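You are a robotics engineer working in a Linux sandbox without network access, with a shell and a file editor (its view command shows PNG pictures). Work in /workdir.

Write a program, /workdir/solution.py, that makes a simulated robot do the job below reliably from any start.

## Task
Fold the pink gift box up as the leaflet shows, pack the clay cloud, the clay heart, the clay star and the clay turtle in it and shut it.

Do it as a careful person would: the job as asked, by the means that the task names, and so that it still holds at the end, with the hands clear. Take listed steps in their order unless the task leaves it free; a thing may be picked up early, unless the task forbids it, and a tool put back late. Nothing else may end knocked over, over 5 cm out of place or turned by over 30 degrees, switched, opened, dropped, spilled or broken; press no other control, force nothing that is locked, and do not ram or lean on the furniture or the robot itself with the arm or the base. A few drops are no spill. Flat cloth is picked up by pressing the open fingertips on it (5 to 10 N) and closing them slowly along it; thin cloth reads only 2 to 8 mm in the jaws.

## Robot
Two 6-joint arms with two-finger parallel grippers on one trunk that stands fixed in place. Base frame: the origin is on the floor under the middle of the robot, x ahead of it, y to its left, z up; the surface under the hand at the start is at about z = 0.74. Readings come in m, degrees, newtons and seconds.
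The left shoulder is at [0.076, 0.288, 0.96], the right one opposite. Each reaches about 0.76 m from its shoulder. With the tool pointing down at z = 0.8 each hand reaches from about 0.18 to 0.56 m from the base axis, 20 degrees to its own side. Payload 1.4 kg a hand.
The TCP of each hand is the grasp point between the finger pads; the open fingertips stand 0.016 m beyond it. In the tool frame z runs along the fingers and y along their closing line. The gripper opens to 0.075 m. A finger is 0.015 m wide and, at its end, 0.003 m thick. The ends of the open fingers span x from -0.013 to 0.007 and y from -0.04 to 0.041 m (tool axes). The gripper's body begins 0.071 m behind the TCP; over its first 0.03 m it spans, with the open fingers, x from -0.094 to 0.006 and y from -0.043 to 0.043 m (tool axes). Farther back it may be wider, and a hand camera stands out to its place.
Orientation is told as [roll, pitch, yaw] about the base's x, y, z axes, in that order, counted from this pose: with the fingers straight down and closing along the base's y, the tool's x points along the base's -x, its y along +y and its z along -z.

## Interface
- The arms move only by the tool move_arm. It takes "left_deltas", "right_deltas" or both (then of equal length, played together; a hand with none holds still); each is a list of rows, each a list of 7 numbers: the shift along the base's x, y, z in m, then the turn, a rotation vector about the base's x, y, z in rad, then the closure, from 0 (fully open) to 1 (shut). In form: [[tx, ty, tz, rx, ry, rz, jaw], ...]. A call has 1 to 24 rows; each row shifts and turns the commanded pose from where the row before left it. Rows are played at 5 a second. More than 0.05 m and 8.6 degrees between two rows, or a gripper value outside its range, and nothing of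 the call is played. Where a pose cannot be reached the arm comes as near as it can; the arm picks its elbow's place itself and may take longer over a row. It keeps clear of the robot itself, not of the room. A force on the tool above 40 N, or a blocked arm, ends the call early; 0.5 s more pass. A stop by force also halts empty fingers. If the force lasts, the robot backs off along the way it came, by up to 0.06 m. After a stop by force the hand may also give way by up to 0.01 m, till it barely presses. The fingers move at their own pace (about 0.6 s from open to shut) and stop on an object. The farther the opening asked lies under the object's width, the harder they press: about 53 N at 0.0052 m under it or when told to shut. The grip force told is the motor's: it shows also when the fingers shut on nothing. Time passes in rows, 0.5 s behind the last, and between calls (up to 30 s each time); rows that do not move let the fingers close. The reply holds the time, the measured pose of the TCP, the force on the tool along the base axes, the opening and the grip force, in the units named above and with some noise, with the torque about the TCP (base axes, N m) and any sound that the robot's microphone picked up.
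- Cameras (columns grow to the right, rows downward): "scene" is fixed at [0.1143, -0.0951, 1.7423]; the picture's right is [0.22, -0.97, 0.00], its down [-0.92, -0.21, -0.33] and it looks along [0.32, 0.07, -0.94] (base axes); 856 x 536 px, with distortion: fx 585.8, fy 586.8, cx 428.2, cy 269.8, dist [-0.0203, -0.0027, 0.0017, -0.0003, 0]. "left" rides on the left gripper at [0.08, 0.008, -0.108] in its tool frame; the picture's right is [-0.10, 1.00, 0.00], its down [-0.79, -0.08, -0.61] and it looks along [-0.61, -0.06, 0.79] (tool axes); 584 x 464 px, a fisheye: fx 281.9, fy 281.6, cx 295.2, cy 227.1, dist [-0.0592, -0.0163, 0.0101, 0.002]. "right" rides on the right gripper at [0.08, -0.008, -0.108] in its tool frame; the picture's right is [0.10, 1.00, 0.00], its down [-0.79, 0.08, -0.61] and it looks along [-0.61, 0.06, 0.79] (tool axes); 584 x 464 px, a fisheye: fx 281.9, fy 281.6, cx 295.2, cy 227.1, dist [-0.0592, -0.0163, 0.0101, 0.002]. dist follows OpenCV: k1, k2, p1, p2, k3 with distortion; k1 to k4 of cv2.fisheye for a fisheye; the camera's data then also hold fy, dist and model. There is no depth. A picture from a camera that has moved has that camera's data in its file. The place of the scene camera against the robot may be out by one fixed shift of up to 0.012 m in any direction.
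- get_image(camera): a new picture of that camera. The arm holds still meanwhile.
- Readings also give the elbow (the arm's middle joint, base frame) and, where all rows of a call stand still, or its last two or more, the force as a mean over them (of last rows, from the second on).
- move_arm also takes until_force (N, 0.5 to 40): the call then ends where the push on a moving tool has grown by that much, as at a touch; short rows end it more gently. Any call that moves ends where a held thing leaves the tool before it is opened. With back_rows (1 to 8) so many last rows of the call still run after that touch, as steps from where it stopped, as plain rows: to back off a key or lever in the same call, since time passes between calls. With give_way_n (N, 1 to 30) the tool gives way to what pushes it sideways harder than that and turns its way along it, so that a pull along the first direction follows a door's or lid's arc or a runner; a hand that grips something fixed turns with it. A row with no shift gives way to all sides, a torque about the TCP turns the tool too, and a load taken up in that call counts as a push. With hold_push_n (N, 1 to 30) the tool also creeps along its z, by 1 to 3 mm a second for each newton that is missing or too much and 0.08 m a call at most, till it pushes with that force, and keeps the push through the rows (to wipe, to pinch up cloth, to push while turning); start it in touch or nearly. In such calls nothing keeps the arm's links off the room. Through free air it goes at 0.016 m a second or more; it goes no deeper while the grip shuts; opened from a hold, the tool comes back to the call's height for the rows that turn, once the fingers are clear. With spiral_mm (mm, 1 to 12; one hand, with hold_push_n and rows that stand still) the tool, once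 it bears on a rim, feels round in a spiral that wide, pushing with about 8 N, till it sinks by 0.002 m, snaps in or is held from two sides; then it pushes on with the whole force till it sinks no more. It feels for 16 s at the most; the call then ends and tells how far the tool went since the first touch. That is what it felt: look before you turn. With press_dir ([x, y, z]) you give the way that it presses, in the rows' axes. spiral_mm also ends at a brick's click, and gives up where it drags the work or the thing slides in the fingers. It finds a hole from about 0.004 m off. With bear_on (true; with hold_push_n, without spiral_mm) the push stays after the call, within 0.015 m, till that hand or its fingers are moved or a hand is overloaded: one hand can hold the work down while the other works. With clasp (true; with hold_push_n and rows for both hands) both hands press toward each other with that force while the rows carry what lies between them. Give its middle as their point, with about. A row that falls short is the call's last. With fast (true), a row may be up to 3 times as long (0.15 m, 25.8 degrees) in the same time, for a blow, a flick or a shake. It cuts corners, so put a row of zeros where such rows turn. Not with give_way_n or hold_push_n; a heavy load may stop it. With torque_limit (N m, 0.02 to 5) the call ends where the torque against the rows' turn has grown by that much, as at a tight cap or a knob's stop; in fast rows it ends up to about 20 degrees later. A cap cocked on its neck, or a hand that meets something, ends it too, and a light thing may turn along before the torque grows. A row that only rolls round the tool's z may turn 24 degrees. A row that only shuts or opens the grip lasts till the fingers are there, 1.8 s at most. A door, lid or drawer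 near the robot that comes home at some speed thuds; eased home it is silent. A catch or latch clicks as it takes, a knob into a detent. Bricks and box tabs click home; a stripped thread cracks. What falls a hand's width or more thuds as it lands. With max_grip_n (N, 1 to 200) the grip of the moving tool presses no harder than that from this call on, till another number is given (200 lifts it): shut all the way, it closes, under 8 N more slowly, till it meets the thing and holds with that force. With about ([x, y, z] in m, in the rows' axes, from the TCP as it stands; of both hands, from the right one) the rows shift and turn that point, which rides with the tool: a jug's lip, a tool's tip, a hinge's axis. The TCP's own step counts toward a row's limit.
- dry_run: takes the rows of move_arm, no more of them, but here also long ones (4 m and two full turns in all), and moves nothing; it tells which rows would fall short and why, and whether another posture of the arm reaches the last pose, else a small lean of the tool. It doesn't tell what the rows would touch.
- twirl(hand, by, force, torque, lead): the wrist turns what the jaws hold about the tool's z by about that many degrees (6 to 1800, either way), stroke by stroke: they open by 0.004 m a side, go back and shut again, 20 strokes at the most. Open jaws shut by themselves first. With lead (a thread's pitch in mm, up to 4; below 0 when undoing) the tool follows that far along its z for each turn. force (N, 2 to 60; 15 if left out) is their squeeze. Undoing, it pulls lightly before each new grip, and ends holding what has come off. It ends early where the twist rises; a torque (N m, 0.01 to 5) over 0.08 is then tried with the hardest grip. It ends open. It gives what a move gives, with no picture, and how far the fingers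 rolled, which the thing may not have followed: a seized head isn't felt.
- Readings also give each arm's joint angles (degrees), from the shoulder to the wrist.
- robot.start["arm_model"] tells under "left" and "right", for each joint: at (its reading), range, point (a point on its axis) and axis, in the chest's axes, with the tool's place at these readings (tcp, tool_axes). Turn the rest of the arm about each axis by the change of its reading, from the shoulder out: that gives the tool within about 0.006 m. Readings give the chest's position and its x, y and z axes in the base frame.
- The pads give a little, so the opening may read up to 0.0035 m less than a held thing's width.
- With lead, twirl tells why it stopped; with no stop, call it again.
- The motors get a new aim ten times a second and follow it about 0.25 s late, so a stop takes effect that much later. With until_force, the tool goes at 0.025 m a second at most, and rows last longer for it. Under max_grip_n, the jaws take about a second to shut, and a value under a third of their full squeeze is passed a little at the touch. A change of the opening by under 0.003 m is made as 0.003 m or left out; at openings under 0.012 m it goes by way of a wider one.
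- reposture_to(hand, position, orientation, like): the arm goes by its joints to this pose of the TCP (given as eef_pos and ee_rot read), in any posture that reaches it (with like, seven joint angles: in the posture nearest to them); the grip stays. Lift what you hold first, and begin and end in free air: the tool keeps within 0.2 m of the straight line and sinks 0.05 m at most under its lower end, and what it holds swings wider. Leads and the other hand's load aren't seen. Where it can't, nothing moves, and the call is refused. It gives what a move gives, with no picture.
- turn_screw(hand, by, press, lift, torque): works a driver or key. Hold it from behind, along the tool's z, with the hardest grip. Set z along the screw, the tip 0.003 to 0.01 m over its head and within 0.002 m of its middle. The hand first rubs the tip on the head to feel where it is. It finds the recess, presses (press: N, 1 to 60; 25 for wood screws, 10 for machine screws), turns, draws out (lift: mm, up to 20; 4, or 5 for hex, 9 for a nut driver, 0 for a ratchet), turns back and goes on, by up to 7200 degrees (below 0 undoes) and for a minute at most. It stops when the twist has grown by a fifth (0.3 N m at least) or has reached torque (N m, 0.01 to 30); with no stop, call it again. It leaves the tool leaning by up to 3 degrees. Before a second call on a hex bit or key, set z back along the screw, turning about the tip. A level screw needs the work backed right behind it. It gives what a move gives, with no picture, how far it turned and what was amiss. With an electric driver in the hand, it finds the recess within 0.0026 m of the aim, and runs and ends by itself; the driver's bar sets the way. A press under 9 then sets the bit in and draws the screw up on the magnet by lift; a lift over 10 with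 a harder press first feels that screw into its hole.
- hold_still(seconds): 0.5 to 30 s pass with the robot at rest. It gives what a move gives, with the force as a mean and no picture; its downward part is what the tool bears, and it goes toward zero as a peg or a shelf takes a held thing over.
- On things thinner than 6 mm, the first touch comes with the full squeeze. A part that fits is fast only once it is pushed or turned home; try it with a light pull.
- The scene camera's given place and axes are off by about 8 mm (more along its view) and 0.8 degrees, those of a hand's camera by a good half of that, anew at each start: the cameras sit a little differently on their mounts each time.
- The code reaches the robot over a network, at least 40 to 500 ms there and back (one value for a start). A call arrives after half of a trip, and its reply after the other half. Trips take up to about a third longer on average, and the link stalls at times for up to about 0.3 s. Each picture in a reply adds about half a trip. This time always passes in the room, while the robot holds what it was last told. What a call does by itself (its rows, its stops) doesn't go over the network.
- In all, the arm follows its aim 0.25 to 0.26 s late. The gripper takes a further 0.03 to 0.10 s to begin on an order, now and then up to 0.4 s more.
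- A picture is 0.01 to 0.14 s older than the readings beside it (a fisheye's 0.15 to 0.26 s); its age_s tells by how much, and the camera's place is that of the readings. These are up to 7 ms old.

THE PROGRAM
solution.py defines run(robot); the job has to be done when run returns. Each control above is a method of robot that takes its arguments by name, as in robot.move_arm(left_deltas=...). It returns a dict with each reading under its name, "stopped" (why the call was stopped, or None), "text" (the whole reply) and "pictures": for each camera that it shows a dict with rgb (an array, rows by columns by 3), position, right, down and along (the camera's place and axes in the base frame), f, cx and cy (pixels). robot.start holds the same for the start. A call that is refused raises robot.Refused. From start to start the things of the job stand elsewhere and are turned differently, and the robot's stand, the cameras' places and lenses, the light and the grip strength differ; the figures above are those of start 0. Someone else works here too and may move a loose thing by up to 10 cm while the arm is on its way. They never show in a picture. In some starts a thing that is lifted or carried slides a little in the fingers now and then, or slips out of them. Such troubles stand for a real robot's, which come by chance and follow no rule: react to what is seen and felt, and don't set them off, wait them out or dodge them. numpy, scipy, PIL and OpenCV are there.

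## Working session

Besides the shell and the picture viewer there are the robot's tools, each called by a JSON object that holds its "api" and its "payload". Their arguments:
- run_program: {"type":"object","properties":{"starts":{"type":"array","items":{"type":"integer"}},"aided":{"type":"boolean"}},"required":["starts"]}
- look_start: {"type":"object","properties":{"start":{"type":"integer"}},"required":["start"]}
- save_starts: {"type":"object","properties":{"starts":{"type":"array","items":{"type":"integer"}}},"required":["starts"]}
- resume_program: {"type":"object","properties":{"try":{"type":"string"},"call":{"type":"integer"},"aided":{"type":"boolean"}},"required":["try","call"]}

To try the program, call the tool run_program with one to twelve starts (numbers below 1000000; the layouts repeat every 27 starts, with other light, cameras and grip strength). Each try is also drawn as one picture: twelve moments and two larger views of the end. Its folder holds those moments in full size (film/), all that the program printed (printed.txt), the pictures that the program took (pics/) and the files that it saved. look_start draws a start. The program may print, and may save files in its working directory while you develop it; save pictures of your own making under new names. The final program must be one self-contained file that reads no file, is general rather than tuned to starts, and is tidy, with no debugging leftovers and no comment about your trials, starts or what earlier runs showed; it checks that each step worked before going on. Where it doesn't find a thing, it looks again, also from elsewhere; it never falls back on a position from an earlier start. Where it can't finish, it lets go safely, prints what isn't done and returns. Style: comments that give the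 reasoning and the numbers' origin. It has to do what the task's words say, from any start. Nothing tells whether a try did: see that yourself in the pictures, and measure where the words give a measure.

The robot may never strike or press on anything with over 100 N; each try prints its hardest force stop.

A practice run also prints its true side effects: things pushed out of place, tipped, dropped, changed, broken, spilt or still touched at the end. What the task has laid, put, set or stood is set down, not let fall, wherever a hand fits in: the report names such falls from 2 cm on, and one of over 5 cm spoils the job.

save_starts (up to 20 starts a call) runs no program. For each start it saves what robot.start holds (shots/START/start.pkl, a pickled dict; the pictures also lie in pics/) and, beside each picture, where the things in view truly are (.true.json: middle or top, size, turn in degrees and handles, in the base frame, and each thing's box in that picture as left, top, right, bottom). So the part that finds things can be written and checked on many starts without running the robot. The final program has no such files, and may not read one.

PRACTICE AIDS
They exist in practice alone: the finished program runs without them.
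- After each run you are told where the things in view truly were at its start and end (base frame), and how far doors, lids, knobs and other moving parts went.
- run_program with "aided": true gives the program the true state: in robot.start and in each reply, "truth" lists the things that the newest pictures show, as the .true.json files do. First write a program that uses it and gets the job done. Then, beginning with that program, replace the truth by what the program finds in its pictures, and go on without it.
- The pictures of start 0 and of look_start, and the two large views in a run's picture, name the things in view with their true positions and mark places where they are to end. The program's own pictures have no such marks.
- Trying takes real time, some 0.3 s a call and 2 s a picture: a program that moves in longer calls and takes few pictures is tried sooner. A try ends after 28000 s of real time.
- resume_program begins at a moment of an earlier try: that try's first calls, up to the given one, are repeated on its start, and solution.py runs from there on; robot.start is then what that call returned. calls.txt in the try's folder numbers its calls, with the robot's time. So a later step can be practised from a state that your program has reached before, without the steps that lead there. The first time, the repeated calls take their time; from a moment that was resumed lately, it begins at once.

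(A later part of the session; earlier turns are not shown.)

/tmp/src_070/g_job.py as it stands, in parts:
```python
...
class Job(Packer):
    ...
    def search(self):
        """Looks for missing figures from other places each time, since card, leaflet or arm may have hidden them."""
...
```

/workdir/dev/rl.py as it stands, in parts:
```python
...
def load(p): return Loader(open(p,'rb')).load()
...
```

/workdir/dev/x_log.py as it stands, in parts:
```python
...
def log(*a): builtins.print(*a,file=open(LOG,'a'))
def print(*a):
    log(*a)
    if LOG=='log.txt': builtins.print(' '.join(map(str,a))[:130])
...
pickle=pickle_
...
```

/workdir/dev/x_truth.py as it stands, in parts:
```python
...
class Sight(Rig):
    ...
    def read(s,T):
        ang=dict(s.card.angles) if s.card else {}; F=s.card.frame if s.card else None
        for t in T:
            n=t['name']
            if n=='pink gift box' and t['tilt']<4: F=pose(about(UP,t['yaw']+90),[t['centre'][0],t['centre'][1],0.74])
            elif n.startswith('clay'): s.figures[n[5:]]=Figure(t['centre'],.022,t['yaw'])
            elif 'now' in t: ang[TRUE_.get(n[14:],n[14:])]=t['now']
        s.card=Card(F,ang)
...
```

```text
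truly, parts that move: pink gift box right back ear turns from 90 (shut) to 0 (open) degrees: 0 at the start, -28 to 151.6 on the way, 89.4 at the end; pink gift box right side turns from 90 (shut) to 0 (open) degrees: -0 at the start, -0.3 to 148.4 on the way, 89.5 at the end; pink gift box left front ear turns from 90 (shut) to 0 (open) degrees: -0 at the start, -27 to 141.3 on the way, 89.6 at the end; pink gift box left side turns from 90 (shut) to 0 (open) degrees: -0 at the start, -0 to 146.1 on the way, 89.5 at the end; pink gift box right lid wing turns from 90 (shut) to 0 (open) degrees: 0 at the start, 0 to 154.5 on the way, 91.4 at the end; pink gift box back wall turns from 90 (shut) to 0 (open) degrees: -0 at the start, -0 to 90.5 on the way, 87.5 at the end; pink gift box front wall turns from 90 (shut) to 0 (open) degrees: -0 at the start, -4 to 91.1 on the way, 89.4 at the end; pink gift box wall top turns from 90 (shut) to 0 (open) degrees: -0 at the start, -0 to 97.1 on the way, 89 at the end
The box is folded, packed and shut.

start 106: the program ran to its end; ended at 1422 s after 704 calls; force stops 0; side effects: none; picture: runs/070_start106/film.png
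truly, at the start (base frame, m): pink gift box middle [0.336, -0.076, 0.741], turned -82.0 degrees; clay cloud middle [0.329, 0.125, 0.749], turned 164.0 degrees; pink gift box inside top [0.337, -0.075, 0.743], turned -82.0 degrees; clay heart middle [0.497, 0.18, 0.749], turned 4.0 degrees; clay star middle [0.621, -0.261, 0.749], turned 87.0 degrees; clay turtle middle [0.431, -0.302, 0.749], turned -138.0 degrees; pink gift box right side middle [0.35, -0.177, 0.741], turned to -0.0 degrees (shut 90.0, open 0.0); pink gift box left side middle [0.322, 0.025, 0.741], turned to -0.0 degrees (shut 90.0, open 0.0); pink gift box left back ear middle [0.427, 0.04, 0.741], turned to 0.0 degrees (shut 90.0, open 0.0); pink gift box right front ear middle [0.244, -0.192, 0.741], turned to -0.0 degrees (shut 90.0, open 0.0); pink gift box right back ear middle [0.456, -0.162, 0.741], turned to 0.0 degrees (shut 90.0, open 0.0); pink gift box left front ear middle [0.215, 0.01, 0.741], turned to -0.0 degrees (shut 90.0, open 0.0); pink gift box back wall middle [0.442, -0.061, 0.741], turned to -0.0 degrees (shut 90.0, open 0.0); pink gift box front wall middle [0.23, -0.091, 0.741], turned to -0.0 degrees (shut 90.0, open 0.0); pink gift box left lid wing middle [0.533, 0.045, 0.741], turned to 0.0 degrees (shut 90.0, open 0.0); pink gift box wall top middle [0.201, -0.095, 0.741], turned to -0.0 degrees (shut 90.0, open 0.0)
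truly, at the end (base frame, m): pink gift box middle [0.418, -0.019, 0.741], turned 10.0 degrees; pink gift box wall top middle [0.431, -0.097, 0.793], turned to 84.5 degrees (shut 90.0, open 0.0); pink gift box back wall middle [0.404, 0.062, 0.767], turned to 87.5 degrees (shut 90.0, open 0.0); pink gift box front wall middle [0.432, -0.1, 0.767], turned to 89.5 degrees (shut 90.0, open 0.0); pink gift box inner wall middle [0.431, -0.093, 0.768], turned to 94.6 degrees (shut 90.0, open 0.0); pink gift box lid flap middle [0.43, -0.088, 0.772], turned to 87.4 degrees (shut 90.0, open 0.0); pink gift box left side middle [0.342, -0.032, 0.767], turned to 90.2 degrees (shut 90.0, open 0.0); pink gift box left lid wing middle [0.347, -0.028, 0.773], turned to 92.5 degrees (shut 90.0, open 0.0); pink gift box lid middle [0.417, -0.012, 0.793], turned to 92.3 degrees (shut 90.0, open 0.0); box leaflet middle [0.677, 0.321, 0.873], turned -90.0 degrees; pink gift box right side middle [0.493, -0.006, 0.767], turned to 89.7 degrees (shut 90.0, open 0.0)
truly, parts that move: pink gift box right side turns from 90 (shut) to 0 (open) degrees: -0 at the start, -0.2 to 148.4 on the way, 89.7 at the end; pink gift box left side turns from 90 (shut) to 0 (open) degrees: -0 at the start, -0 to 142.7 on the way, 90.2 at the end; pink gift box left back ear turns from 90 (shut) to 0 (open) degrees: 0 at the start, -18.1 to 150.8 on the way, 89.5 at the end; pink gift box right front ear turns from 90 (shut) to 0 (open) degrees: -0 at the start, -27.8 to 141.1 on the way, 89.6 at the end; pink gift box right back ear turns from 90 (shut) to 0 (open) degrees: 0 at the start, -27.9 to 152.7 on the way, 89.4 at the end; pink gift box left front ear turns from 90 (shut) to 0 (open) degrees: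 -0 at the start, -18.1 to 141.9 on the way, 89.6 at the end; pink gift box back wall turns from 90 (shut) to 0 (open) degrees: -0 at the start, -0 to 90.5 on the way, 87.5 at the end; pink gift box front wall turns from 90 (shut) to 0 (open) degrees: -0 at the start, -0.6 to 91.6 on the way, 89.5 at the end
The box is folded, packed and shut.

start 92: the program ran to its end; ended at 1414 s after 682 calls; force stops 0; side effects: none; picture: runs/070_start92/film.png
truly, at the start (base frame, m): pink gift box middle [0.322, -0.081, 0.741], turned -82.0 degrees; clay cloud middle [0.437, 0.138, 0.749], turned -151.0 degrees; pink gift box inside top [0.324, -0.08, 0.743], turned -82.0 degrees; clay heart middle [0.405, 0.301, 0.749], turned 158.0 degrees; clay star middle [0.625, -0.194, 0.749], turned 111.0 degrees; clay turtle middle [0.697, -0.259, 0.749], turned 144.0 degrees; pink gift box left side middle [0.307, 0.02, 0.741], turned to -0.0 degrees (shut 90.0, open 0.0); pink gift box left back ear middle [0.413, 0.036, 0.741], turned to 0.0 degrees (shut 90.0, open 0.0); pink gift box left front ear middle [0.201, 0.005, 0.741], turned to -0.0 degrees (shut 90.0, open 0.0); pink gift box back wall middle [0.428, -0.065, 0.741], turned to -0.0 degrees (shut 90.0, open 0.0); pink gift box left lid wing middle [0.519, 0.041, 0.741], turned to 0.0 degrees (shut 90.0, open 0.0); pink gift box front wall middle [0.216, -0.096, 0.741], turned to -0.0 degrees (shut 90.0, open 0.0); pink gift box wall top middle [0.187, -0.1, 0.741], turned to -0.0 degrees (shut 90.0, open 0.0); pink gift box inner wall middle [0.159, -0.104, 0.741], turned to 0.0 degrees (shut 90.0, open 0.0); pink gift box lid middle [0.529, -0.05, 0.741], turned to 0.0 degrees (shut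 90.0, open 0.0); pink gift box right side middle [0.337, -0.182, 0.741], turned to -0.0 degrees (shut 90.0, open 0.0)
truly, at the end (base frame, m): pink gift box middle [0.443, -0.191, 0.741], turned 146.0 degrees; clay heart middle [0.481, -0.204, 0.752], turned -52.0 degrees; clay star middle [0.447, -0.24, 0.752], turned -97.0 degrees; pink gift box right back ear middle [0.36, -0.23, 0.767], turned to 89.5 degrees (shut 90.0, open 0.0); pink gift box back wall middle [0.397, -0.26, 0.767], turned to 87.5 degrees (shut 90.0, open 0.0); pink gift box left back ear middle [0.439, -0.283, 0.767], turned to 89.5 degrees (shut 90.0, open 0.0); pink gift box right lid wing middle [0.382, -0.154, 0.772], turned to 91.1 degrees (shut 90.0, open 0.0); pink gift box lid middle [0.439, -0.197, 0.792], turned to 92.8 degrees (shut 90.0, open 0.0); pink gift box right side middle [0.38, -0.149, 0.767], turned to 90.6 degrees (shut 90.0, open 0.0); pink gift box left lid wing middle [0.5, -0.234, 0.772], turned to 91.8 degrees (shut 90.0, open 0.0); pink gift box left side middle [0.507, -0.234, 0.767], turned to 90.0 degrees (shut 90.0, open 0.0); pink gift box wall top middle [0.487, -0.126, 0.793], turned to 86.9 degrees (shut 90.0, open 0.0); pink gift box right front ear middle [0.448, -0.1, 0.767], turned to 89.6 degrees (shut 90.0, open 0.0); pink gift box lid flap middle [0.482, -0.133, 0.771], turned to 86.9 degrees (shut 90.0, open 0.0); pink gift box inner wall middle [0.485, -0.129, 0.768], turned to 92.3 degrees (shut 90.0, open 0.0); pink gift box front wall middle [0.489, -0.123, 0.767], turned to 89.4 degrees (shut 90.0, open 0.0)
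truly, parts that move: pink gift box left side turns from 90 (shut) to 0 (open) degrees: -0 at the start, -0 to 144.3 on the way, 90 at the end; pink gift box left back ear turns from 90 (shut) to 0 (open) degrees: 0 at the start, -22.4 to 149.8 on the way, 89.5 at the end; pink gift box left front ear turns from 90 (shut) to 0 (open) degrees: -0 at the start, -22.4 to 142.3 on the way, 89.6 at the end; pink gift box back wall turns from 90 (shut) to 0 (open) degrees: -0 at the start, -0 to 90.5 on the way, 87.5 at the end; pink gift box left lid wing turns from 90 (shut) to 0 (open) degrees: 0 at the start, 0 to 156.4 on the way, 91.8 at the end; pink gift box front wall turns from 90 (shut) to 0 (open) degrees: -0 at the start, -0.8 to 90.8 on the way, 89.4 at the end; pink gift box wall top turns from 90 (shut) to 0 (open) degrees: -0 at the start, -0 to 96.8 on the way, 86.9 at the end; pink gift box inner wall turns from 90 (shut) to 0 (open) degrees: 0 at the start, 0 to 106.2 on the way, 92.3 at the end
The box is folded, packed and shut.

start 94: the program ran to its end; ended at 1716 s after 712 calls; force stops 1, the hardest at 40 N; side effects: none; picture: runs/070_start94/film.png
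truly, at the start (base frame, m): pink gift box middle [0.378, -0.087, 0.741], turned -105.0 degrees; clay cloud middle [0.455, 0.301, 0.749], turned -113.0 degrees; pink gift box inside top [0.38, -0.088, 0.743], turned -105.0 degrees; clay heart middle [0.412, 0.19, 0.749], turned -172.0 degrees; clay star middle [0.486, -0.284, 0.749], turned 160.0 degrees; clay turtle middle [0.418, -0.284, 0.749], turned 179.0 degrees; pink gift box left front ear middle [0.3, 0.039, 0.741], turned to -0.0 degrees (shut 90.0, open 0.0); pink gift box wall top middle [0.247, -0.052, 0.741], turned to -0.0 degrees (shut 90.0, open 0.0); pink gift box inner wall middle [0.219, -0.045, 0.741], turned to 0.0 degrees (shut 90.0, open 0.0); pink gift box front wall middle [0.274, -0.06, 0.741], turned to -0.0 degrees (shut 90.0, open 0.0); pink gift box left side middle [0.404, 0.012, 0.741], turned to -0.0 degrees (shut 90.0, open 0.0); pink gift box right front ear middle [0.248, -0.158, 0.741], turned to -0.0 degrees (shut 90.0, open 0.0); pink gift box left back ear middle [0.507, -0.016, 0.741], turned to 0.0 degrees (shut 90.0, open 0.0); pink gift box right side middle [0.352, -0.186, 0.741], turned to -0.0 degrees (shut 90.0, open 0.0); pink gift box back wall middle [0.482, -0.115, 0.741], turned to -0.0 degrees (shut 90.0, open 0.0); pink gift box right back ear middle [0.455, -0.213, 0.741], turned to 0.0 degrees (shut 90.0, open 0.0)
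truly, at the end (base frame, m): pink gift box middle [0.41, 0.039, 0.741], turned 11.0 degrees; pink gift box back wall middle [0.395, 0.121, 0.767], turned to 87.6 degrees (shut 90.0, open 0.0); pink gift box lid middle [0.409, 0.046, 0.792], turned to 93.0 degrees (shut 90.0, open 0.0); pink gift box left lid wing middle [0.34, 0.03, 0.772], turned to 92.5 degrees (shut 90.0, open 0.0); pink gift box left side middle [0.335, 0.025, 0.767], turned to 89.6 degrees (shut 90.0, open 0.0); pink gift box wall top middle [0.425, -0.038, 0.793], turned to 84.6 degrees (shut 90.0, open 0.0); pink gift box front wall middle [0.426, -0.041, 0.767], turned to 89.5 degrees (shut 90.0, open 0.0); box leaflet middle [0.639, 0.324, 0.873], turned -99.0 degrees; pink gift box inner wall middle [0.424, -0.034, 0.768], turned to 94.6 degrees (shut 90.0, open 0.0); pink gift box right side middle [0.486, 0.054, 0.767], turned to 89.5 degrees (shut 90.0, open 0.0); pink gift box lid flap middle [0.423, -0.03, 0.77], turned to 86.7 degrees (shut 90.0, open 0.0)
truly, parts that move: pink gift box left front ear turns from 90 (shut) to 0 (open) degrees: -0 at the start, -22.7 to 141 on the way, 89.6 at the end; pink gift box wall top turns from 90 (shut) to 0 (open) degrees: -0 at the start, -0 to 97.6 on the way, 84.6 at the end; pink gift box inner wall turns from 90 (shut) to 0 (open) degrees: 0 at the start, 0 to 107.3 on the way, 94.6 at the end; pink gift box front wall turns from 90 (shut) to 0 (open) degrees: -0 at the start, -6.7 to 91.1 on the way, 89.5 at the end; pink gift box left side turns from 90 (shut) to 0 (open) degrees: -0 at the start, -0 to 146.4 on the way, 89.6 at the end; pink gift box right front ear turns from 90 (shut) to 0 (open) degrees: -0 at the start, -28.3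 to 142 on the way, 89.6 at the end; pink gift box left back ear turns from 90 (shut) to 0 (open) degrees: 0 at the start, -23 to 150.9 on the way, 89.4 at the end; pink gift box right side turns from 90 (shut) to 0 (open) degrees: -0 at the start, -0.3 to 148.6 on the way, 89.5 at the end
Trouble in raising the first side: stopped in row 6 (left hand): the force on the tool passed its limit at 40 N (the readings are 
The box is folded, packed and shut.

start 97: the program ran to its end; ended at 1559 s after 726 calls; force stops 0; side effects: none; picture: runs/070_start97/film.png
truly, at the start (base frame, m): pink gift box middle [0.425, -0.007, 0.741], turned -93.0 degrees; clay cloud middle [0.34, 0.222, 0.749], turned -35.0 degrees; pink gift box inside top [0.427, -0.007, 0.743], turned -93.0 degrees; clay heart middle [0.467, 0.324, 0.749], turned -115.0 degrees; clay star middle [0.381, -0.269, 0.749], turned -31.0 degrees; clay turtle middle [0.458, -0.196, 0.749], turned -45.0 degrees; pink gift box right front ear middle [0.312, -0.103, 0.741], turned to -0.0 degrees (shut 90.0, open 0.0); pink gift box right side middle [0.419, -0.109, 0.741], turned to -0.0 degrees (shut 90.0, open 0.0); pink gift box front wall middle [0.318, -0.001, 0.741], turned to -0.0 degrees (shut 90.0, open 0.0); pink gift box wall top middle [0.289, 0.001, 0.741], turned to -0.0 degrees (shut 90.0, open 0.0); pink gift box inner wall middle [0.261, 0.002, 0.741], turned to 0.0 degrees (shut 90.0, open 0.0); pink gift box left front ear middle [0.323, 0.101, 0.741], turned to -0.0 degrees (shut 90.0, open 0.0); pink gift box left side middle [0.431, 0.095, 0.741], turned to -0.0 degrees (shut 90.0, open 0.0); pink gift box right back ear middle [0.526, -0.115, 0.741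], turned to 0.0 degrees (shut 90.0, open 0.0); pink gift box back wall middle [0.532, -0.013, 0.741], turned to -0.0 degrees (shut 90.0, open 0.0); pink gift box left back ear middle [0.537, 0.089, 0.741], turned to 0.0 degrees (shut 90.0, open 0.0)
truly, at the end (base frame, m): pink gift box middle [0.395, 0.012, 0.741], turned 8.0 degrees; pink gift box left back ear middle [0.336, 0.083, 0.767], turned to 89.5 degrees (shut 90.0, open 0.0); pink gift box back wall middle [0.383, 0.094, 0.767], turned to 87.5 degrees (shut 90.0, open 0.0); pink gift box wall top middle [0.407, -0.065, 0.793], turned to 87.7 degrees (shut 90.0, open 0.0); pink gift box front wall middle [0.407, -0.069, 0.767], turned to 89.4 degrees (shut 90.0, open 0.0); pink gift box lid flap middle [0.405, -0.057, 0.773], turned to 87.6 degrees (shut 90.0, open 0.0); pink gift box inner wall middle [0.406, -0.062, 0.768], turned to 91.5 degrees (shut 90.0, open 0.0); pink gift box lid middle [0.394, 0.019, 0.793], turned to 92.0 degrees (shut 90.0, open 0.0); pink gift box left lid wing middle [0.324, 0.006, 0.774], turned to 91.8 degrees (shut 90.0, open 0.0); pink gift box left side middle [0.319, 0.001, 0.767], turned to 89.9 degrees (shut 90.0, open 0.0); pink gift box right side middle [0.471, 0.023, 0.767], turned to 89.5 degrees (shut 90.0, open 0.0)
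truly, parts that move: pink gift box right front ear turns from 90 (shut) to 0 (open) degrees: -0 at the start, -22.1 to 140.9 on the way, 89.6 at the end; pink gift box right side turns from 90 (shut) to 0 (open) degrees: -0 at the start, -0 to 146.2 on the way, 89.5 at the end; pink gift box front wall turns from 90 (shut) to 0 (open) degrees: -0 at the start, -5.4 to 91.2 on the way, 89.4 at the end; pink gift box wall top turns from 90 (shut) to 0 (open) degrees: -0 at the start, -0.4 to 97 on the way, 87.7 at the end; pink gift box inner wall turns from 90 (shut) to 0 (open) degrees: 0 at the start, 0 to 112.1 on the way, 91.5 at the end; pink gift box left front ear turns from 90 (shut) to 0 (open) degrees: -0 at the start, -27.8 to 140.1 on the way, 89.6 at the end; pink gift box left side turns from 90 (shut) to 0 (open) degrees: -0 at the start, -0 to 148.5 on the way, 89.9 at the end; pink gift box right back ear turns from 90 (shut) to 0 (open) degrees: 0 at the start, -22.4 to 151.2 on the way, 89.4 at the end
Trouble in raising the first side: the blank slips off the finger
The box is folded, packed and shut.

start 100: the program ran to its end; ended at 1800 s after 745 calls; force stops 0; side effects: none; picture: runs/070_start100/film.png
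truly, at the start (base frame, m): pink gift box middle [0.35, 0.018, 0.741], turned -93.0 degrees; clay cloud middle [0.424, 0.207, 0.749], turned -146.0 degrees; pink gift box inside top [0.352, 0.018, 0.743], turned -93.0 degrees; clay heart middle [0.338, 0.32, 0.749], turned 172.0 degrees; clay star middle [0.479, -0.173, 0.749], turned -18.0 degrees; clay turtle middle [0.369, -0.171, 0.749], turned 141.0 degrees; pink gift box left side middle [0.356, 0.12, 0.741], turned to -0.0 degrees (shut 90.0, open 0.0); pink gift box left front ear middle [0.249, 0.126, 0.741], turned to -0.0 degrees (shut 90.0, open 0.0); pink gift box left back ear middle [0.462, 0.114, 0.741], turned to 0.0 degrees (shut 90.0, open 0.0); pink gift box front wall middle [0.243, 0.025, 0.741], turned to -0.0 degrees (shut 90.0, open 0.0); pink gift box wall top middle [0.214, 0.026, 0.741], turned to -0.0 degrees (shut 90.0, open 0.0); pink gift box back wall middle [0.457, 0.012, 0.741], turned to -0.0 degrees (shut 90.0, open 0.0); pink gift box inner wall middle [0.185, 0.028, 0.741], turned to 0.0 degrees (shut 90.0, open 0.0); pink gift box left lid wing middle [0.567, 0.097, 0.741], turned to 0.0 degrees (shut 90.0, open 0.0); pink gift box right side middle [0.344, -0.084, 0.741], turned to -0.0 degrees (shut 90.0, open 0.0); pink gift box lid middle [0.559, 0.006, 0.741], turned to 0.0 degrees (shut 90.0, open 0.0)
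truly, at the end (base frame, m): pink gift box wall top middle [0.426, -0.116, 0.793], turned to 87.0 degrees (shut 90.0, open 0.0); pink gift box front wall middle [0.426, -0.119, 0.767], turned to 89.4 degrees (shut 90.0, open 0.0); pink gift box inner wall middle [0.426, -0.112, 0.768], turned to 92.2 degrees (shut 90.0, open 0.0); pink gift box lid flap middle [0.426, -0.107, 0.772], turned to 87.2 degrees (shut 90.0, open 0.0); pink gift box left back ear middle [0.384, 0.043, 0.767], turned to 89.4 degrees (shut 90.0, open 0.0); pink gift box left side middle [0.352, -0.034, 0.767], turned to 89.5 degrees (shut 90.0, open 0.0); pink gift box left lid wing middle [0.358, -0.03, 0.773], turned to 92.8 degrees (shut 90.0, open 0.0); pink gift box back wall middle [0.432, 0.046, 0.767], turned to 87.5 degrees (shut 90.0, open 0.0); pink gift box lid middle [0.429, -0.03, 0.792], turned to 92.5 degrees (shut 90.0, open 0.0); box leaflet middle [0.662, 0.368, 0.873], turned -84.0 degrees; pink gift box right side middle [0.506, -0.04, 0.767], turned to 89.9 degrees (shut 90.0, open 0.0)
truly, parts that move: pink gift box left side turns from 90 (shut) to 0 (open) degrees: -0 at the start, -0.4 to 147.3 on the way, 89.5 at the end; pink gift box left front ear turns from 90 (shut) to 0 (open) degrees: -0 at the start, -25.5 to 141.4 on the way, 89.6 at the end; pink gift box left back ear turns from 90 (shut) to 0 (open) degrees: 0 at the start, -25.8 to 151.1 on the way, 89.4 at the end; pink gift box front wall turns from 90 (shut) to 0 (open) degrees: -0 at the start, -4.6 to 90.6 on the way, 89.4 at the end; pink gift box wall top turns from 90 (shut) to 0 (open) degrees: -0 at the start, -0 to 96.8 on the way, 87 at the end; pink gift box back wall turns from 90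 (shut) to 0 (open) degrees: -0 at the start, -0 to 90.5 on the way, 87.5 at the end; pink gift box inner wall turns from 90 (shut) to 0 (open) degrees: 0 at the start, 0 to 112 on the way, 92.2 at the end; pink gift box left lid wing turns from 90 (shut) to 0 (open) degrees: 0 at the start, 0 to 156.9 on the way, 92.8 at the end
Trouble in putting the star aside: stopped in row 4 (right hand): the held thing left the tool; the commanded pose is now the meas
Trouble in putting the star aside: the star is not in the right hand
Trouble in putting the star aside: the star is not in the right hand
The box is folded, packed and shut.

start 101: the program ran to its end; ended at 1443 s after 673 calls; force stops 0; side effects: none; picture: runs/070_start101/film.png
truly, at the start (base frame, m): pink gift box middle [0.406, -0.016, 0.741], turned -108.0 degrees; clay cloud middle [0.451, 0.248, 0.749], turned -105.0 degrees; pink gift box inside top [0.407, -0.017, 0.743], turned -108.0 degrees; clay heart middle [0.33, 0.183, 0.749], turned 16.0 degrees; clay star middle [0.488, -0.203, 0.749], turned -5.0 degrees; clay turtle middle [0.764, -0.178, 0.749], turned -144.0 degrees; pink gift box right side middle [0.375, -0.114, 0.741], turned to -0.0 degrees (shut 90.0, open 0.0); pink gift box left front ear middle [0.334, 0.114, 0.741], turned to -0.0 degrees (shut 90.0, open 0.0); pink gift box right back ear middle [0.476, -0.146, 0.741], turned to 0.0 degrees (shut 90.0, open 0.0); pink gift box right front ear middle [0.272, -0.081, 0.741], turned to -0.0 degrees (shut 90.0, open 0.0); pink gift box left side middle [0.437, 0.081, 0.741], turned to -0.0 degrees (shut 90.0, open 0.0); pink gift box wall top middle [0.276, 0.025, 0.741], turned to -0.0 degrees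 (shut 90.0, open 0.0); pink gift box front wall middle [0.304, 0.016, 0.741], turned to -0.0 degrees (shut 90.0, open 0.0); pink gift box back wall middle [0.508, -0.049, 0.741], turned to -0.0 degrees (shut 90.0, open 0.0); pink gift box inner wall middle [0.249, 0.034, 0.741], turned to 0.0 degrees (shut 90.0, open 0.0); pink gift box right lid wing middle [0.58, -0.168, 0.741], turned to 0.0 degrees (shut 90.0, open 0.0)
truly, at the end (base frame, m): pink gift box inside top [0.469, 0.038, 0.743], turned -6.0 degrees; pink gift box left back ear middle [0.43, 0.119, 0.767], turned to 89.6 degrees (shut 90.0, open 0.0); pink gift box back wall middle [0.478, 0.117, 0.767], turned to 89.4 degrees (shut 90.0, open 0.0); pink gift box left lid wing middle [0.399, 0.047, 0.769], turned to 92.4 degrees (shut 90.0, open 0.0); pink gift box left side middle [0.393, 0.045, 0.767], turned to 89.5 degrees (shut 90.0, open 0.0); pink gift box wall top middle [0.46, -0.042, 0.793], turned to 82.8 degrees (shut 90.0, open 0.0); pink gift box front wall middle [0.46, -0.045, 0.767], turned to 89.5 degrees (shut 90.0, open 0.0); pink gift box lid middle [0.47, 0.041, 0.789], turned to 93.1 degrees (shut 90.0, open 0.0); pink gift box inner wall middle [0.461, -0.038, 0.768], turned to 96.4 degrees (shut 90.0, open 0.0)
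truly, parts that move: pink gift box right side turns from 90 (shut) to 0 (open) degrees: -0 at the start, -0.1 to 140.8 on the way, 89.5 at the end; pink gift box left front ear turns from 90 (shut) to 0 (open) degrees: -0 at the start, -28.2 to 141.3 on the way, 89.6 at the end; pink gift box right back ear turns from 90 (shut) to 0 (open) degrees: 0 at the start, -12.9 to 151.9 on the way, 89.6 at the end; pink gift box right front ear turns from 90 (shut) to 0 (open) degrees: -0 at the start, -12.9 to 140.5 on the way, 89.6 at the end; pink gift box left side turns from 90 (shut) to 0 (open) degrees: -0 at the start, -0.2 to 148.6 on the way, 89.5 at the end; pink gift box wall top turns from 90 (shut) to 0 (open) degrees: -0 at the start, -0 to 96.6 on the way, 82.8 at the end; pink gift box front wall turns from 90 (shut) to 0 (open) degrees: -0 at the start, -4.7 to 91.8 on the way, 89.5 at the end; pink gift box back wall turns from 90 (shut) to 0 (open) degrees: -0 at the start, -0 to 90.5 on the way, 89.4 at the end
The box is folded, packed and shut.
```

```bash
cd /workdir; awk '/STEP.*first side/{p=1} p' runs/070_start96/log.txt | cut -c1-230 | head -120
```

```text
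STEP 143 t=270 raising the first side
   plan left side left [  0.39  -0.03 -19.51] score 0.64 (None, 0.08) 6.3s
   plan right side right [ 0.39 -0.07 10.49] score 0.83 (None, 0.08) 6.1s
   look 149 r ok 114/0 [4 4 0] 
   look 152 l ok 138/2 [3 4 0] 
   plan  right [ 0.37 -0.07 10.42] score 0.94 None 0.1s
  state [ 0.371 -0.069 10.418] ls=24 rs=90 rfe=-10 rbe=-10
STEP 180 t=374 raising the left side
   plan left side left [ 0.37 -0.07  0.42] score 0.94 ('right side', 0) 2.1s
   look 186 l ok 105/3 [3 1 1] tilt 2 
   plan  left [  0.38  -0.03 -29.33] score 0.89 None 0.0s
   !! 199 {'stopped': 'stopped in row 2 (left hand): the held thing left the tool; the commanded pose is now the measured one'}
  state [  0.384  -0.031 -29.331] back=5 ls=90 lfe=-10 lbe=-10 rs=89 rfe=-10 rbe=-9
STEP 201 t=422 folding 4 ears
   plan left front ear right [  0.4   -0.09 110.67] score 0.55 ('right side', 0.15) 10.2s
   plan left back ear left [ 0.32 -0.03 40.67] score 0.49 ('right side', 0.15) 18.6s
   plan right front ear left [   0.42    0.01 -119.33] score 0.64 ('left side', 0.15) 10.6s
   plan right back ear right [  0.38  -0.03 -29.33] score 0.66 ('left side', 0.15) 15.1s
   rebase 209 left [ -5.  -4. -11.] [-2.7  2.2 -0.8]
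   look 211 l ok 120/1 [3 5 0] 
   look 217 r ok 99/1 [4 7 1] 
   !! 222 {'stopped': 'stopped in row 8 (right hand): the held thing left the tool; the commanded pose is now the measured one'}
Trouble in folding 4 ears: stopped in row 8 (right hand): the held thing left the tool; the commanded pose is now the measured one
   at 222 [('<lambda>', 2578), ('ears', 2012), ('crease', 1950), ('follow', 1911), ('move', 577), ('play', 607)]
   look 234 s ok 206/0 x31 [3 5 1] 
   look 242 rls ok 595/5 x31 [3 5 1] 
  state [  0.376  -0.04  -30.452] back=5 ls=87 lfe=-13 lbe=-12 rs=74 rfe=-7 rbe=-3
STEP 242 t=509 raising the right side
   look 245 l ok 125/1 [4 5 0] 
   plan  left [  0.4   -0.04 -50.52] score 0.92 None 0.1s
  state [  0.397  -0.04  -50.518] back=5 ls=87 lfe=-13 lbe=-12 rs=90 rfe=-10 rbe=-10
STEP 254 t=549 folding 4 ears
   plan left front ear right [ 0.42 -0.18 99.48] score 0.38 ('right side', 0.15) 11.5s
   plan left back ear left [ 0.32 -0.02 39.48] score 0.25 ('right side', 0.15) 15.9s
   plan right front ear left [   0.44   -0.   -120.52] score 0.52 ('left side', 0.15) 15.3s
   plan right back ear right [  0.4   -0.04 -50.52] score 0.55 ('left side', 0.15) 20.4s
   look 264 l ok 134/1 [3 7 1] 
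   look 270 r ok 102/1 [1 6 1] 
   !! 274 {'stopped': 'stopped in row 7 (right hand): the held thing left the tool; the commanded pose is now the measured one'}
Trouble in folding 4 ears: stopped in row 7 (right hand): the held thing left the tool; the commanded pose is now the measured one
   at 274 [('<lambda>', 2578), ('ears', 2012), ('crease', 1950), ('follow', 1911), ('move', 577), ('play', 607)]
   look 286 s ok 217/0 x31 [4 5 1] 
   look 294 rls ok 628/1 x31 [4 5 1] 
  state [  0.408  -0.042 -51.33 ] back=7 ls=87 lfe=-12 lbe=-11 rs=87 rfe=-12 rbe=-8
STEP 294 t=633 folding 4 ears
   plan left front ear right [ 0.41 -0.12 98.67] score 0.36 ('right side', 0.15) 12.2s
   plan left back ear left [ 0.33 -0.06 48.67] score 0.16 ('right side', 0.15) 8.4s
   plan right front ear left [   0.47   -0.04 -101.33] score 0.53 ('left side', 0.15) 5.1s
   plan right back ear right [  0.41  -0.04 -51.33] score 0.63 ('left side', 0.15) 6.2s
   look 301 l ok 122/3 [4 5 1] 
   look 307 r ok 92/2 [4 5 0] 
   !! 311 {'stopped': 'stopped in row 5 (right hand): the held thing left the tool; the commanded pose is now the measured one'}
Trouble in folding 4 ears: stopped in row 5 (right hand): the held thing left the tool; the commanded pose is now the measured one
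   at 311 [('<lambda>', 2578), ('ears', 2012), ('crease', 1950), ('follow', 1911), ('move', 577), ('play', 607)]
   rebase 315 right [-5. -3. -4.] [-0.6  1.2 -0.1]
   look 323 s ok 217/3 x31 [4 5 0] 
   look 331 rls ok 617/0 x31 [4 5 0] 
  state [  0.408  -0.041 -51.859] back=7 ls=87 lfe=-12 lbe=-11 rs=85 rfe=-12 rbe=-7
STEP 331 t=717 folding 4 ears
   plan left front ear left [ 0.45 -0.12 18.14] score 0.29 ('right side', 0.15) 8.7s
   plan left back ear left [ 0.37 -0.04 58.14] score 0.28 ('right side', 0.15) 8.1s
   plan right front ear left [   0.45   -0.02 -101.86] score 0.48 ('left side', 0.15) 6.4s
   plan right back ear right [  0.41  -0.08 -51.86] score 0.51 ('left side', 0.15) 5.5s
   look 338 l ok 126/1 [4 5 0] 
   look 345 r ok 94/0 [1 5 0] 
   !! 349 {'stopped': 'stopped in row 17 (right hand): the held thing left the tool; the commanded pose is now the measured one'}
Trouble in folding 4 ears: stopped in row 17 (right hand): the held thing left the tool; the commanded pose is now the measured one
   at 349 [('<lambda>', 2578), ('ears', 2012), ('crease', 1950), ('follow', 1911), ('move', 577), ('play', 607)]
   look 361 s ok 210/0 x31 [4 5 1] 
   look 369 rls ok 575/2 x31 [4 5 1] 
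  state [  0.408  -0.076 -52.334] back=7 ls=87 lfe=-13 lbe=-10 rs=61 rfe=-9
STEP 369 t=806 raising the right side
   look 372 r ok 109/0 [4 5 1] 
   plan  right [ 0.37 -0.16 17.68] score -0.16 None 0.1s
  state [ 0.368 -0.156 17.683] back=7 ls=87 lfe=-13 lbe=-10 rs=90 rfe=-10 rbe=-10
STEP 380 t=849 folding 4 ears
   plan left front ear right [  0.47  -0.12 107.68] score 0.44 ('right side', 0.15) 11.2s
   plan left back ear left [ 0.31 -0.1  47.68] score 0.18 ('right side', 0.15) 16.4s
   plan right front ear left [   0.37    0.04 -122.32] score 0.06 ('left side', 0.15) 17.3s
   plan right back ear right [  0.31  -0.14 -42.32] score 0.20 ('left side', 0.15) 12.3s
   look 390 r ok 103/1 [3 6 0] 
   look 400 l ok 112/3 [5 4 1] 
   look 406 r ok 81/0 [4 5 0] 
   look 417 r ok 180/2 [3 2 0] 
  state [  0.465  -0.119 106.923] back=6 ls=85 lfe=83 lbe=-10 rs=87 rfe=-14 rbe=-13
STEP 417 t=940 folding 3 ears
   plan left back ear left [ 0.37 -0.04 56.92] score 0.66 ('right side', 0.15) 15.6s
   plan right front ear left [   0.45   -0.12 -153.08] score 0.63 ('left side', 0.15) 7.4s
   plan right back ear right [  0.41  -0.08 -33.08] score 0.55 ('left side', 0.15) 11.9s
   look 427 l ok 111/0 [7 4 0] 
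   look 438 r ok 144/1 [2 4 1] 
   look 444 l ok 106/0 [2 4 0] 
   !! 448 {'stopped': 'stopped in row 7 (left hand): the held thing left the tool; the commanded pose is now the measured one'}
Trouble in folding 3 ears: stopped in row 7 (left hand): the held thing left the tool; the commanded pose is now the measured one
   at 448 [('<lambda>', 2578), ('ears', 2012), ('crease', 1950), ('follow', 1911), ('move', 577), ('play', 607)]
   look 460 s ok 233/1 x26 [4 5 0] 
   look 468 rls ok 629/2 x26 [4 4 0] 
  state [ 0.371 -0.04  56.032] back=7 ls=87 lfe=83 lbe=-7 rs=88 rfe=-14 rbe=-13
STEP 468 t=1045 folding 3 ears
   plan left back ear left [ 0.35 -0.04 56.03] score 0.70 ('right side', 0.15) 19.8s
   plan right front ear left [   0.47   -0.06 -153.97] score 0.25 ('left side', 0.15) 8.0s
   plan right back ear right [  0.37  -0.02 -23.97] score 0.43 ('left side', 0.15) 13.7s
   look 474 r ok 125/8 [3 4 0] 
   look 481 l ok 99/0 [1 4 0] 
   !! 485 {'stopped': 'stopped in row 6 (left hand): the held thing left the tool; the commanded pose is now the measured one'}
Trouble in folding 3 ears: stopped in row 6 (left hand): the held thing left the tool; the commanded pose is now the measured one
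   at 485 [('<lambda>', 2578), ('ears', 2012), ('crease', 1950), ('follow', 1911), ('move', 577), ('play', 607)]
   rebase 489 left [-5.  5. -6.] [ 0.8  1.  -0.2]
   rebase 495 left [ 3. -6.  4.] [ 0.2 -1.4  0.3]
   look 497 s ok 229/7 x26 [4 4 0] rfe=-13+24 lbe=-7-11 rs=88-145
   look 505 rls ok 612/2 x26 [4 4 0] 
  state [ 0.352 -0.046 55.372] back=7 ls=77 lfe=83 lbe=-7 rs=88 rfe=-13 rbe=-13
STEP 505 t=1138 raising the left side
   look 509 l ok 106/1 [4 4 0] 
   plan  left [ 0.37 -0.09 85.35] score 0.40 None 0.0s
  state [ 0.372 -0.086 85.351] back=7 ls=90 lfe=83 lbe=-10 rs=88 rfe=-13 rbe=-13
STEP 517 t=1179 folding 3 ears
   plan left back ear left [ 0.31 -0.05 45.35] score 0.31 ('right side', 0.15) 17.1s
   plan right front ear left [   0.45   -0.05 -154.65] score 0.30 ('left side', 0.15) 10.7s
   plan right back ear right [  0.41  -0.03 -34.65] score 0.23 ('left side', 0.15) 15.1s
```

```bash
cd /workdir; cat > dev/q7.py <<'EOF'
import pickle,glob,re,sys,numpy as np
class L(pickle.Unpickler):
    def persistent_load(s,n): return None
for d in sorted(glob.glob('runs/069_*')+glob.glob('runs/070_*')+glob.glob('runs/067_*')):
    try: P=L(open(d+'/log.pkl','rb')).load()
    except Exception as e: continue
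    txt=open(d+'/log.txt').read(); out=[]
    for m in re.finditer(r'STEP (\d+) t=\d+ folding \d ears\n(.*?)(?=STEP)',txt,re.S):
        n=int(m[1]); body=m[2]
        pl=re.findall(r'plan (\w+ \w+ ear) (\w+) \[(.*?)\] score (\S+)',body)
        if not pl: continue
        e,h,w,sc=max(pl,key=lambda p:float(p[3]))
        if 'back' not in e: continue
        looks=[int(x) for x in re.findall(r'look (\d+) [lr] ',body.split('!!')[0])]
        slip=re.search(r'Trouble.*?(row \d+|come along|hold)',body)
        k=looks[-1] if slip else looks[-2] if len(looks)>1 else looks[-1]
        T={}
        for l in P['looks']:
            if l['n']<=k: T.update(l['truth']['angles'])
        out.append('%s b%.1f s%.0f e%.0f %s'%(e[0],T.get('back',99),T.get(e.split()[0]+' side',99),T.get(e,99),'SLIP '+slip[1] if slip else 'ok'))
    print(d[5:],int(d.split('start')[1])%27,' | '.join(out))
EOF
python3 dev/q7.py
```

```text
067_start57 3 
067_start58 4 r b3.2 s86 e-10 ok | l b-0.0 s85 e-6 ok
067_start59 5 l b3.3 s86 e-12 ok | r b3.3 s83 e-8 ok
067_start63 9 r b4.2 s87 e-11 ok | l b4.1 s86 e-14 ok
067_start65 11 l b-0.0 s88 e-14 ok | r b0.0 s90 e-28 ok
067_start67 13 l b4.0 s88 e-12 ok | r b3.9 s85 e-11 ok
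067_start70 16 r b3.8 s87 e-12 ok | l b4.7 s90 e-19 ok
067_start73 19 r b-0.0 s87 e-11 ok | l b-0.0 s85 e-9 ok
067_start74 20 l b2.3 s86 e-13 ok | r b2.4 s83 e-1 ok
067_start76 22 r b4.5 s85 e-7 ok | l b4.2 s87 e-10 ok
067_start77 23 r b0.0 s87 e-14 ok | l b0.0 s87 e-11 ok
067_start80 26 r b0.0 s88 e-14 ok | l b0.0 s85 e-7 ok
069_start102 21 r b5.4 s85 e-4 SLIP row 13 | r b4.7 s60 e-1 ok | l b5.2 s91 e-27 SLIP row 16 | l b5.8 s75 e-13 SLIP row 16 | l b6.1 s74 e-12 ok | l b5.1 s74 e-12 ok
069_start105 24 l b4.2 s85 e-11 ok | r b3.7 s86 e-12 ok
069_start106 25 l b0.0 s85 e-6 ok | r b-0.1 s87 e-14 ok
069_start111 3 
069_start123 15 r b4.4 s86 e-11 ok | l b4.1 s87 e-11 ok
069_start84 3 
069_start85 4 r b0.0 s86 e-10 ok | l b-0.0 s71 e-2 ok
069_start86 5 l b2.3 s87 e-12 ok | r b2.4 s81 e-1 ok
069_start90 9 r b4.1 s86 e-10 ok | l b3.6 s84 e-2 ok
069_start96 15 l b5.7 s83 e-2 SLIP row 8 | l b6.6 s72 e-1 SLIP row 10 | l b6.9 s70 e-1 SLIP row 5 | l b7.1 s67 e0 SLIP row 20 | l b4.3 s82 e-2 ok | r b4.7 s82 e-5 ok
069_start98 17 r b-0.0 s86 e-8 ok | l b0.0 s88 e-14 ok
069_start99 18 r b2.8 s86 e-11 ok | l b2.3 s91 e-27 ok
070_start100 19 r b4.5 s87 e-16 ok | l b4.5 s87 e-11 ok
070_start101 20 l b2.6 s88 e-13 ok | r b2.5 s83 e-1 ok
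070_start102 21 r b5.0 s86 e-8 ok | l b4.5 s85 e-12 ok
070_start106 25 r b4.5 s87 e-12 ok | l b3.4 s85 e-6 ok
070_start111 3 r b4.0 s88 e-12 ok | l b4.0 s85 e-10 ok
070_start84 3 r b4.5 s86 e-10 ok | l b4.5 s88 e-19 ok
070_start85 4 r b3.3 s88 e-15 ok | l b3.7 s88 e-12 ok
070_start92 11 r b4.3 s87 e-12 ok | l b4.2 s86 e-9 ok
070_start94 13 r b4.3 s88 e-13 ok | l b4.2 s86 e-9 ok
070_start96 15 r b6.2 s86 e-8 SLIP row 8 | r b6.3 s88 e-12 SLIP row 7 | r b7.4 s88 e-8 SLIP row 5 | r b6.8 s86 e-7 SLIP row 17 | l b6.3 s84 e-10 SLIP row 7 | l b7.2 s87 e-7 SLIP row 6 | l b6.3 s87 e-7 SLIP row 16
070_start97 16 r b0.2 s86 e-8 ok | l b0.5 s86 e-12 ok
070_start98 17 r b4.6 s88 e-12 ok | l b4.5 s85 e-11 ok
```

```bash
cd /workdir; cat > dev/q8.py <<'EOF'
import pickle,glob,re,sys,numpy as np
class L(pickle.Unpickler):
    def persistent_load(s,n): return None
for d in sorted(glob.glob('runs/069_*')+glob.glob('runs/070_*')+glob.glob('runs/067_*')):
    try: P=L(open(d+'/log.pkl','rb')).load()
    except Exception as e: continue
    txt=open(d+'/log.txt').read(); out=[]
    st=[(int(a),b) for a,b in re.findall(r'STEP (\d+) t=\d+ (.*)',txt)]
    for (n,name),(m,_) in zip(st,st[1:]):
        if 'side' in name and 'aside' not in name or '4 ears' in name:
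            ls=[l['truth']['angles'] for l in P['looks'] if n<l['n']<=m and 'back' in l['truth']['angles']]
            if ls:
                T=ls[0]; out.append('%s: b%.1f lid%.0f w%.0f,%.0f s%.0f,%.0f f%.0f'%(name.split()[-2][:2],T['back'],T.get('lid',99),T.get('left wing',99),T.get('right wing',99),T.get('left side',99),T.get('right side',99),T.get('front',99)))
            if '4 ears' in name: break
    print(d[5:],' | '.join(o for o in out if not o.endswith('s-0,-0 f-0')))
EOF
python3 dev/q8.py
```

```text
067_start57 
067_start58 fi: b0.0 lid-0 w0,99 s0,0 f0 | fi: b-0.0 lid99 w99,99 s22,5 f1 | fi: b0.0 lid99 w0,99 s22,5 f0 | le: b2.4 lid99 w99,99 s17,90 f0 | 4: b3.2 lid-0 w99,1 s90,86 f0
067_start59 fi: b0.0 lid-0 w0,99 s0,0 f0 | ri: b2.7 lid99 w-0,99 s90,20 f0 | 4: b3.3 lid-2 w-0,1 s87,86 f0
067_start63 fi: b-0.0 lid0 w99,0 s0,0 f0 | le: b3.5 lid-1 w1,-0 s21,90 f0 | 4: b4.2 lid-1 w1,-0 s88,86 f-0
067_start65 fi: b-0.0 lid99 w99,99 s4,32 f1 | fi: b0.0 lid99 w99,-0 s4,32 f0 | ri: b0.9 lid99 w99,99 s89,24 f0 | 4: b-0.0 lid99 w99,99 s88,89 f0
067_start67 fi: b-0.0 lid0 w-0,99 s0,5 f0 | ri: b3.6 lid99 w99,99 s90,21 f-0 | 4: b4.3 lid-2 w99,1 s87,87 f0
067_start70 fi: b-0.0 lid0 w99,-0 s0,0 f0 | le: b3.2 lid-1 w99,-0 s21,90 f-0 | 4: b3.7 lid-2 w1,99 s90,87 f0
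067_start73 fi: b0.0 lid-0 w0,99 s0,0 f0 | fi: b-0.0 lid99 w0,99 s25,7 f1 | le: b1.3 lid99 w99,99 s17,89 f0 | 4: b0.0 lid99 w99,99 s86,87 f0
067_start74 fi: b-0.0 lid0 w0,99 s0,0 f0 | ri: b2.9 lid99 w99,99 s90,20 f0 | 4: b2.3 lid-2 w-0,1 s87,84 f-0
067_start76 le: b3.9 lid-1 w1,-0 s22,90 f0 | 4: b4.4 lid-2 w1,-0 s86,86 f0
067_start77 fi: b-0.0 lid0 w0,99 s0,0 f0 | fi: b-0.0 lid99 w99,99 s35,5 f1 | fi: b0.0 lid99 w0,99 s35,6 f0 | le: b-0.0 lid99 w1,99 s26,88 f0 | 4: b-0.1 lid0 w1,99 s87,88 f0
067_start80 fi: b-0.0 lid99 w99,99 s5,26 f1 | fi: b0.0 lid99 w99,0 s5,26 f1 | ri: b1.7 lid99 w99,99 s90,20 f0 | 4: b-0.1 lid99 w99,99 s85,88 f0
069_start102 fi: b-0.0 lid0 w99,0 s0,-0 f-0 | le: b4.8 lid99 w99,99 s24,87 f0 | 4: b5.4 lid99 w99,99 s90,85 f0
069_start105 fi: b-0.0 lid99 w99,99 s0,0 f0 | fi: b0.0 lid-0 w0,99 s0,0 f0 | ri: b3.6 lid99 w99,99 s90,21 f0 | 4: b4.2 lid-2 w-0,1 s86,88 f-0
069_start106 fi: b0.0 lid-0 w99,0 s0,0 f0 | fi: b0.0 lid99 w99,99 s5,23 f1 | fi: b0.0 lid99 w99,99 s5,23 f1 | fi: b-0.0 lid99 w99,99 s5,23 f1 | fi: b-0.0 lid99 w99,99 s5,23 f1 | fi: b-0.0 lid99 w99,0 s5,23 f0 | ri: b1.6 lid99 w99,99 s90,18 f0 | 4: b-0.0 lid99 w1,99 s85,88 f0
069_start111 
069_start123 le: b4.2 lid99 w99,99 s21,87 f0 | 4: b4.2 lid-2 w1,99 s87,86 f0
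069_start84 fi: b-0.0 lid99 w99,99 s0,-0 f-0 | fi: b0.0 lid99 w99,99 s0,0 f0 | fi: b0.0 lid99 w99,99 s0,0 f0 | fi: b-0.0 lid99 w99,99 s0,0 f0 | fi: b0.0 lid99 w99,99 s0,0 f-0 | fi: b-0.0 lid99 w99,99 s0,0 f0 | fi: b-0.0 lid99 w99,99 s0,0 f-0
069_start85 fi: b0.0 lid-0 w0,99 s0,0 f0 | fi: b-0.0 lid99 w99,99 s22,5 f1 | fi: b-0.0 lid99 w-0,99 s22,5 f0 | le: b1.8 lid99 w99,99 s17,90 f0 | le: b0.1 lid99 w1,99 s60,86 f1 | le: b0.0 lid99 w1,99 s64,86 f0 | le: b-0.0 lid99 w99,99 s66,86 f0 | 4: b-0.0 lid99 w99,99 s71,86 f0
069_start86 fi: b0.0 lid-0 w0,99 s0,0 f0 | ri: b2.9 lid99 w99,99 s90,21 f0 | 4: b2.3 lid-2 w-0,1 s87,83 f-0
069_start90 fi: b-0.0 lid0 w99,0 s0,0 f0 | le: b3.6 lid99 w99,99 s22,90 f-0 | 4: b3.7 lid99 w99,99 s84,86 f0
069_start96 fi: b-0.0 lid0 w99,0 s-0,-0 f0 | le: b5.6 lid99 w99,-0 s26,89 f0 | 4: b4.2 lid-2 w1,-0 s84,85 f-0
069_start98 fi: b-0.0 lid99 w99,99 s34,4 f1 | fi: b-0.0 lid99 w99,99 s34,4 f0 | fi: b-0.0 lid99 w-0,99 s34,5 f0 | le: b1.6 lid99 w99,99 s25,89 f0 | 4: b-0.1 lid99 w99,99 s88,86 f0
069_start99 fi: b0.0 lid-0 w99,0 s0,0 f0 | le: b2.1 lid99 w99,99 s19,90 f0 | 4: b2.8 lid99 w99,99 s91,86 f1
070_start100 fi: b0.0 lid-0 w0,99 s0,0 f0 | fi: b-0.0 lid0 w0,99 s-0,-0 f0 | ri: b4.1 lid99 w99,99 s90,22 f0 | 4: b4.7 lid99 w99,99 s87,89 f-0
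070_start101 fi: b-0.0 lid99 w99,99 s0,0 f0 | fi: b-0.0 lid0 w0,99 s0,0 f0 | ri: b2.5 lid99 w99,99 s90,20 f0 | 4: b2.7 lid-2 w99,1 s87,84 f0
070_start102 fi: b-0.0 lid99 w0,99 s0,-0 f0 | fi: b-0.0 lid-0 w99,0 s-0,-0 f0 | le: b4.2 lid99 w99,99 s23,88 f0 | 4: b4.4 lid-2 w1,-0 s84,85 f0
070_start106 fi: b-0.0 lid99 w0,99 s0,0 f0 | fi: b-0.0 lid0 w99,0 s-0,0 f0 | le: b3.6 lid99 w99,99 s22,90 f0 | 4: b5.0 lid-2 w1,99 s85,86 f1
070_start111 fi: b0.0 lid99 w99,-0 s0,0 f0 | fi: b0.0 lid99 w99,99 s0,0 f-0 | fi: b0.0 lid99 w0,99 s0,0 f0 | fi: b-0.0 lid0 w99,0 s-0,-0 f0 | le: b3.3 lid99 w99,99 s21,91 f0 | 4: b4.0 lid99 w99,99 s86,87 f0
070_start84 fi: b-0.0 lid99 w99,99 s0,0 f0 | fi: b-0.0 lid0 w0,99 s-0,0 f0 | fi: b-0.0 lid99 w0,99 s-0,-0 f0 | fi: b-0.0 lid0 w99,0 s-0,0 f0 | le: b3.7 lid99 w99,99 s22,90 f0 | 4: b4.2 lid-2 w1,99 s89,86 f0
070_start85 fi: b0.0 lid99 w0,99 s0,0 f0 | fi: b0.0 lid99 w99,99 s0,0 f0 | fi: b0.1 lid0 w99,0 s0,-1 f0 | le: b5.2 lid99 w99,99 s21,90 f0 | 4: b3.3 lid-1 w99,0 s91,88 f-0
070_start92 fi: b-0.0 lid99 w0,99 s0,0 f0 | fi: b-0.0 lid0 w99,0 s-0,-0 f0 | le: b3.7 lid99 w99,99 s22,90 f-0 | 4: b4.4 lid99 w99,99 s85,87 f0
070_start94 fi: b-0.0 lid0 w99,0 s-0,0 f0 | fi: b-0.0 lid0 w99,-0 s4,0 f0 | le: b3.5 lid99 w99,-0 s22,90 f0 | 4: b4.0 lid99 w99,-0 s86,88 f0
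070_start96 fi: b-0.0 lid0 w99,0 s-0,0 f-0 | le: b5.7 lid99 w99,99 s26,88 f0 | 4: b6.1 lid99 w99,99 s86,86 f0
070_start97 fi: b0.0 lid99 w99,99 s0,0 f0 | fi: b-0.0 lid99 w99,99 s-0,-0 f0 | fi: b-0.0 lid0 w0,99 s-0,-0 f0 | fi: b0.5 lid99 w99,99 s40,8 f1 | fi: b0.0 lid99 w0,99 s40,8 f0 | le: b0.4 lid99 w1,99 s29,86 f0 | 4: b0.4 lid-0 w1,99 s87,86 f-0
070_start98 fi: b0.0 lid-0 w99,0 s-0,-0 f0 | le: b3.6 lid99 w99,99 s22,90 f0 | 4: b4.1 lid99 w99,99 s86,87 f0
```

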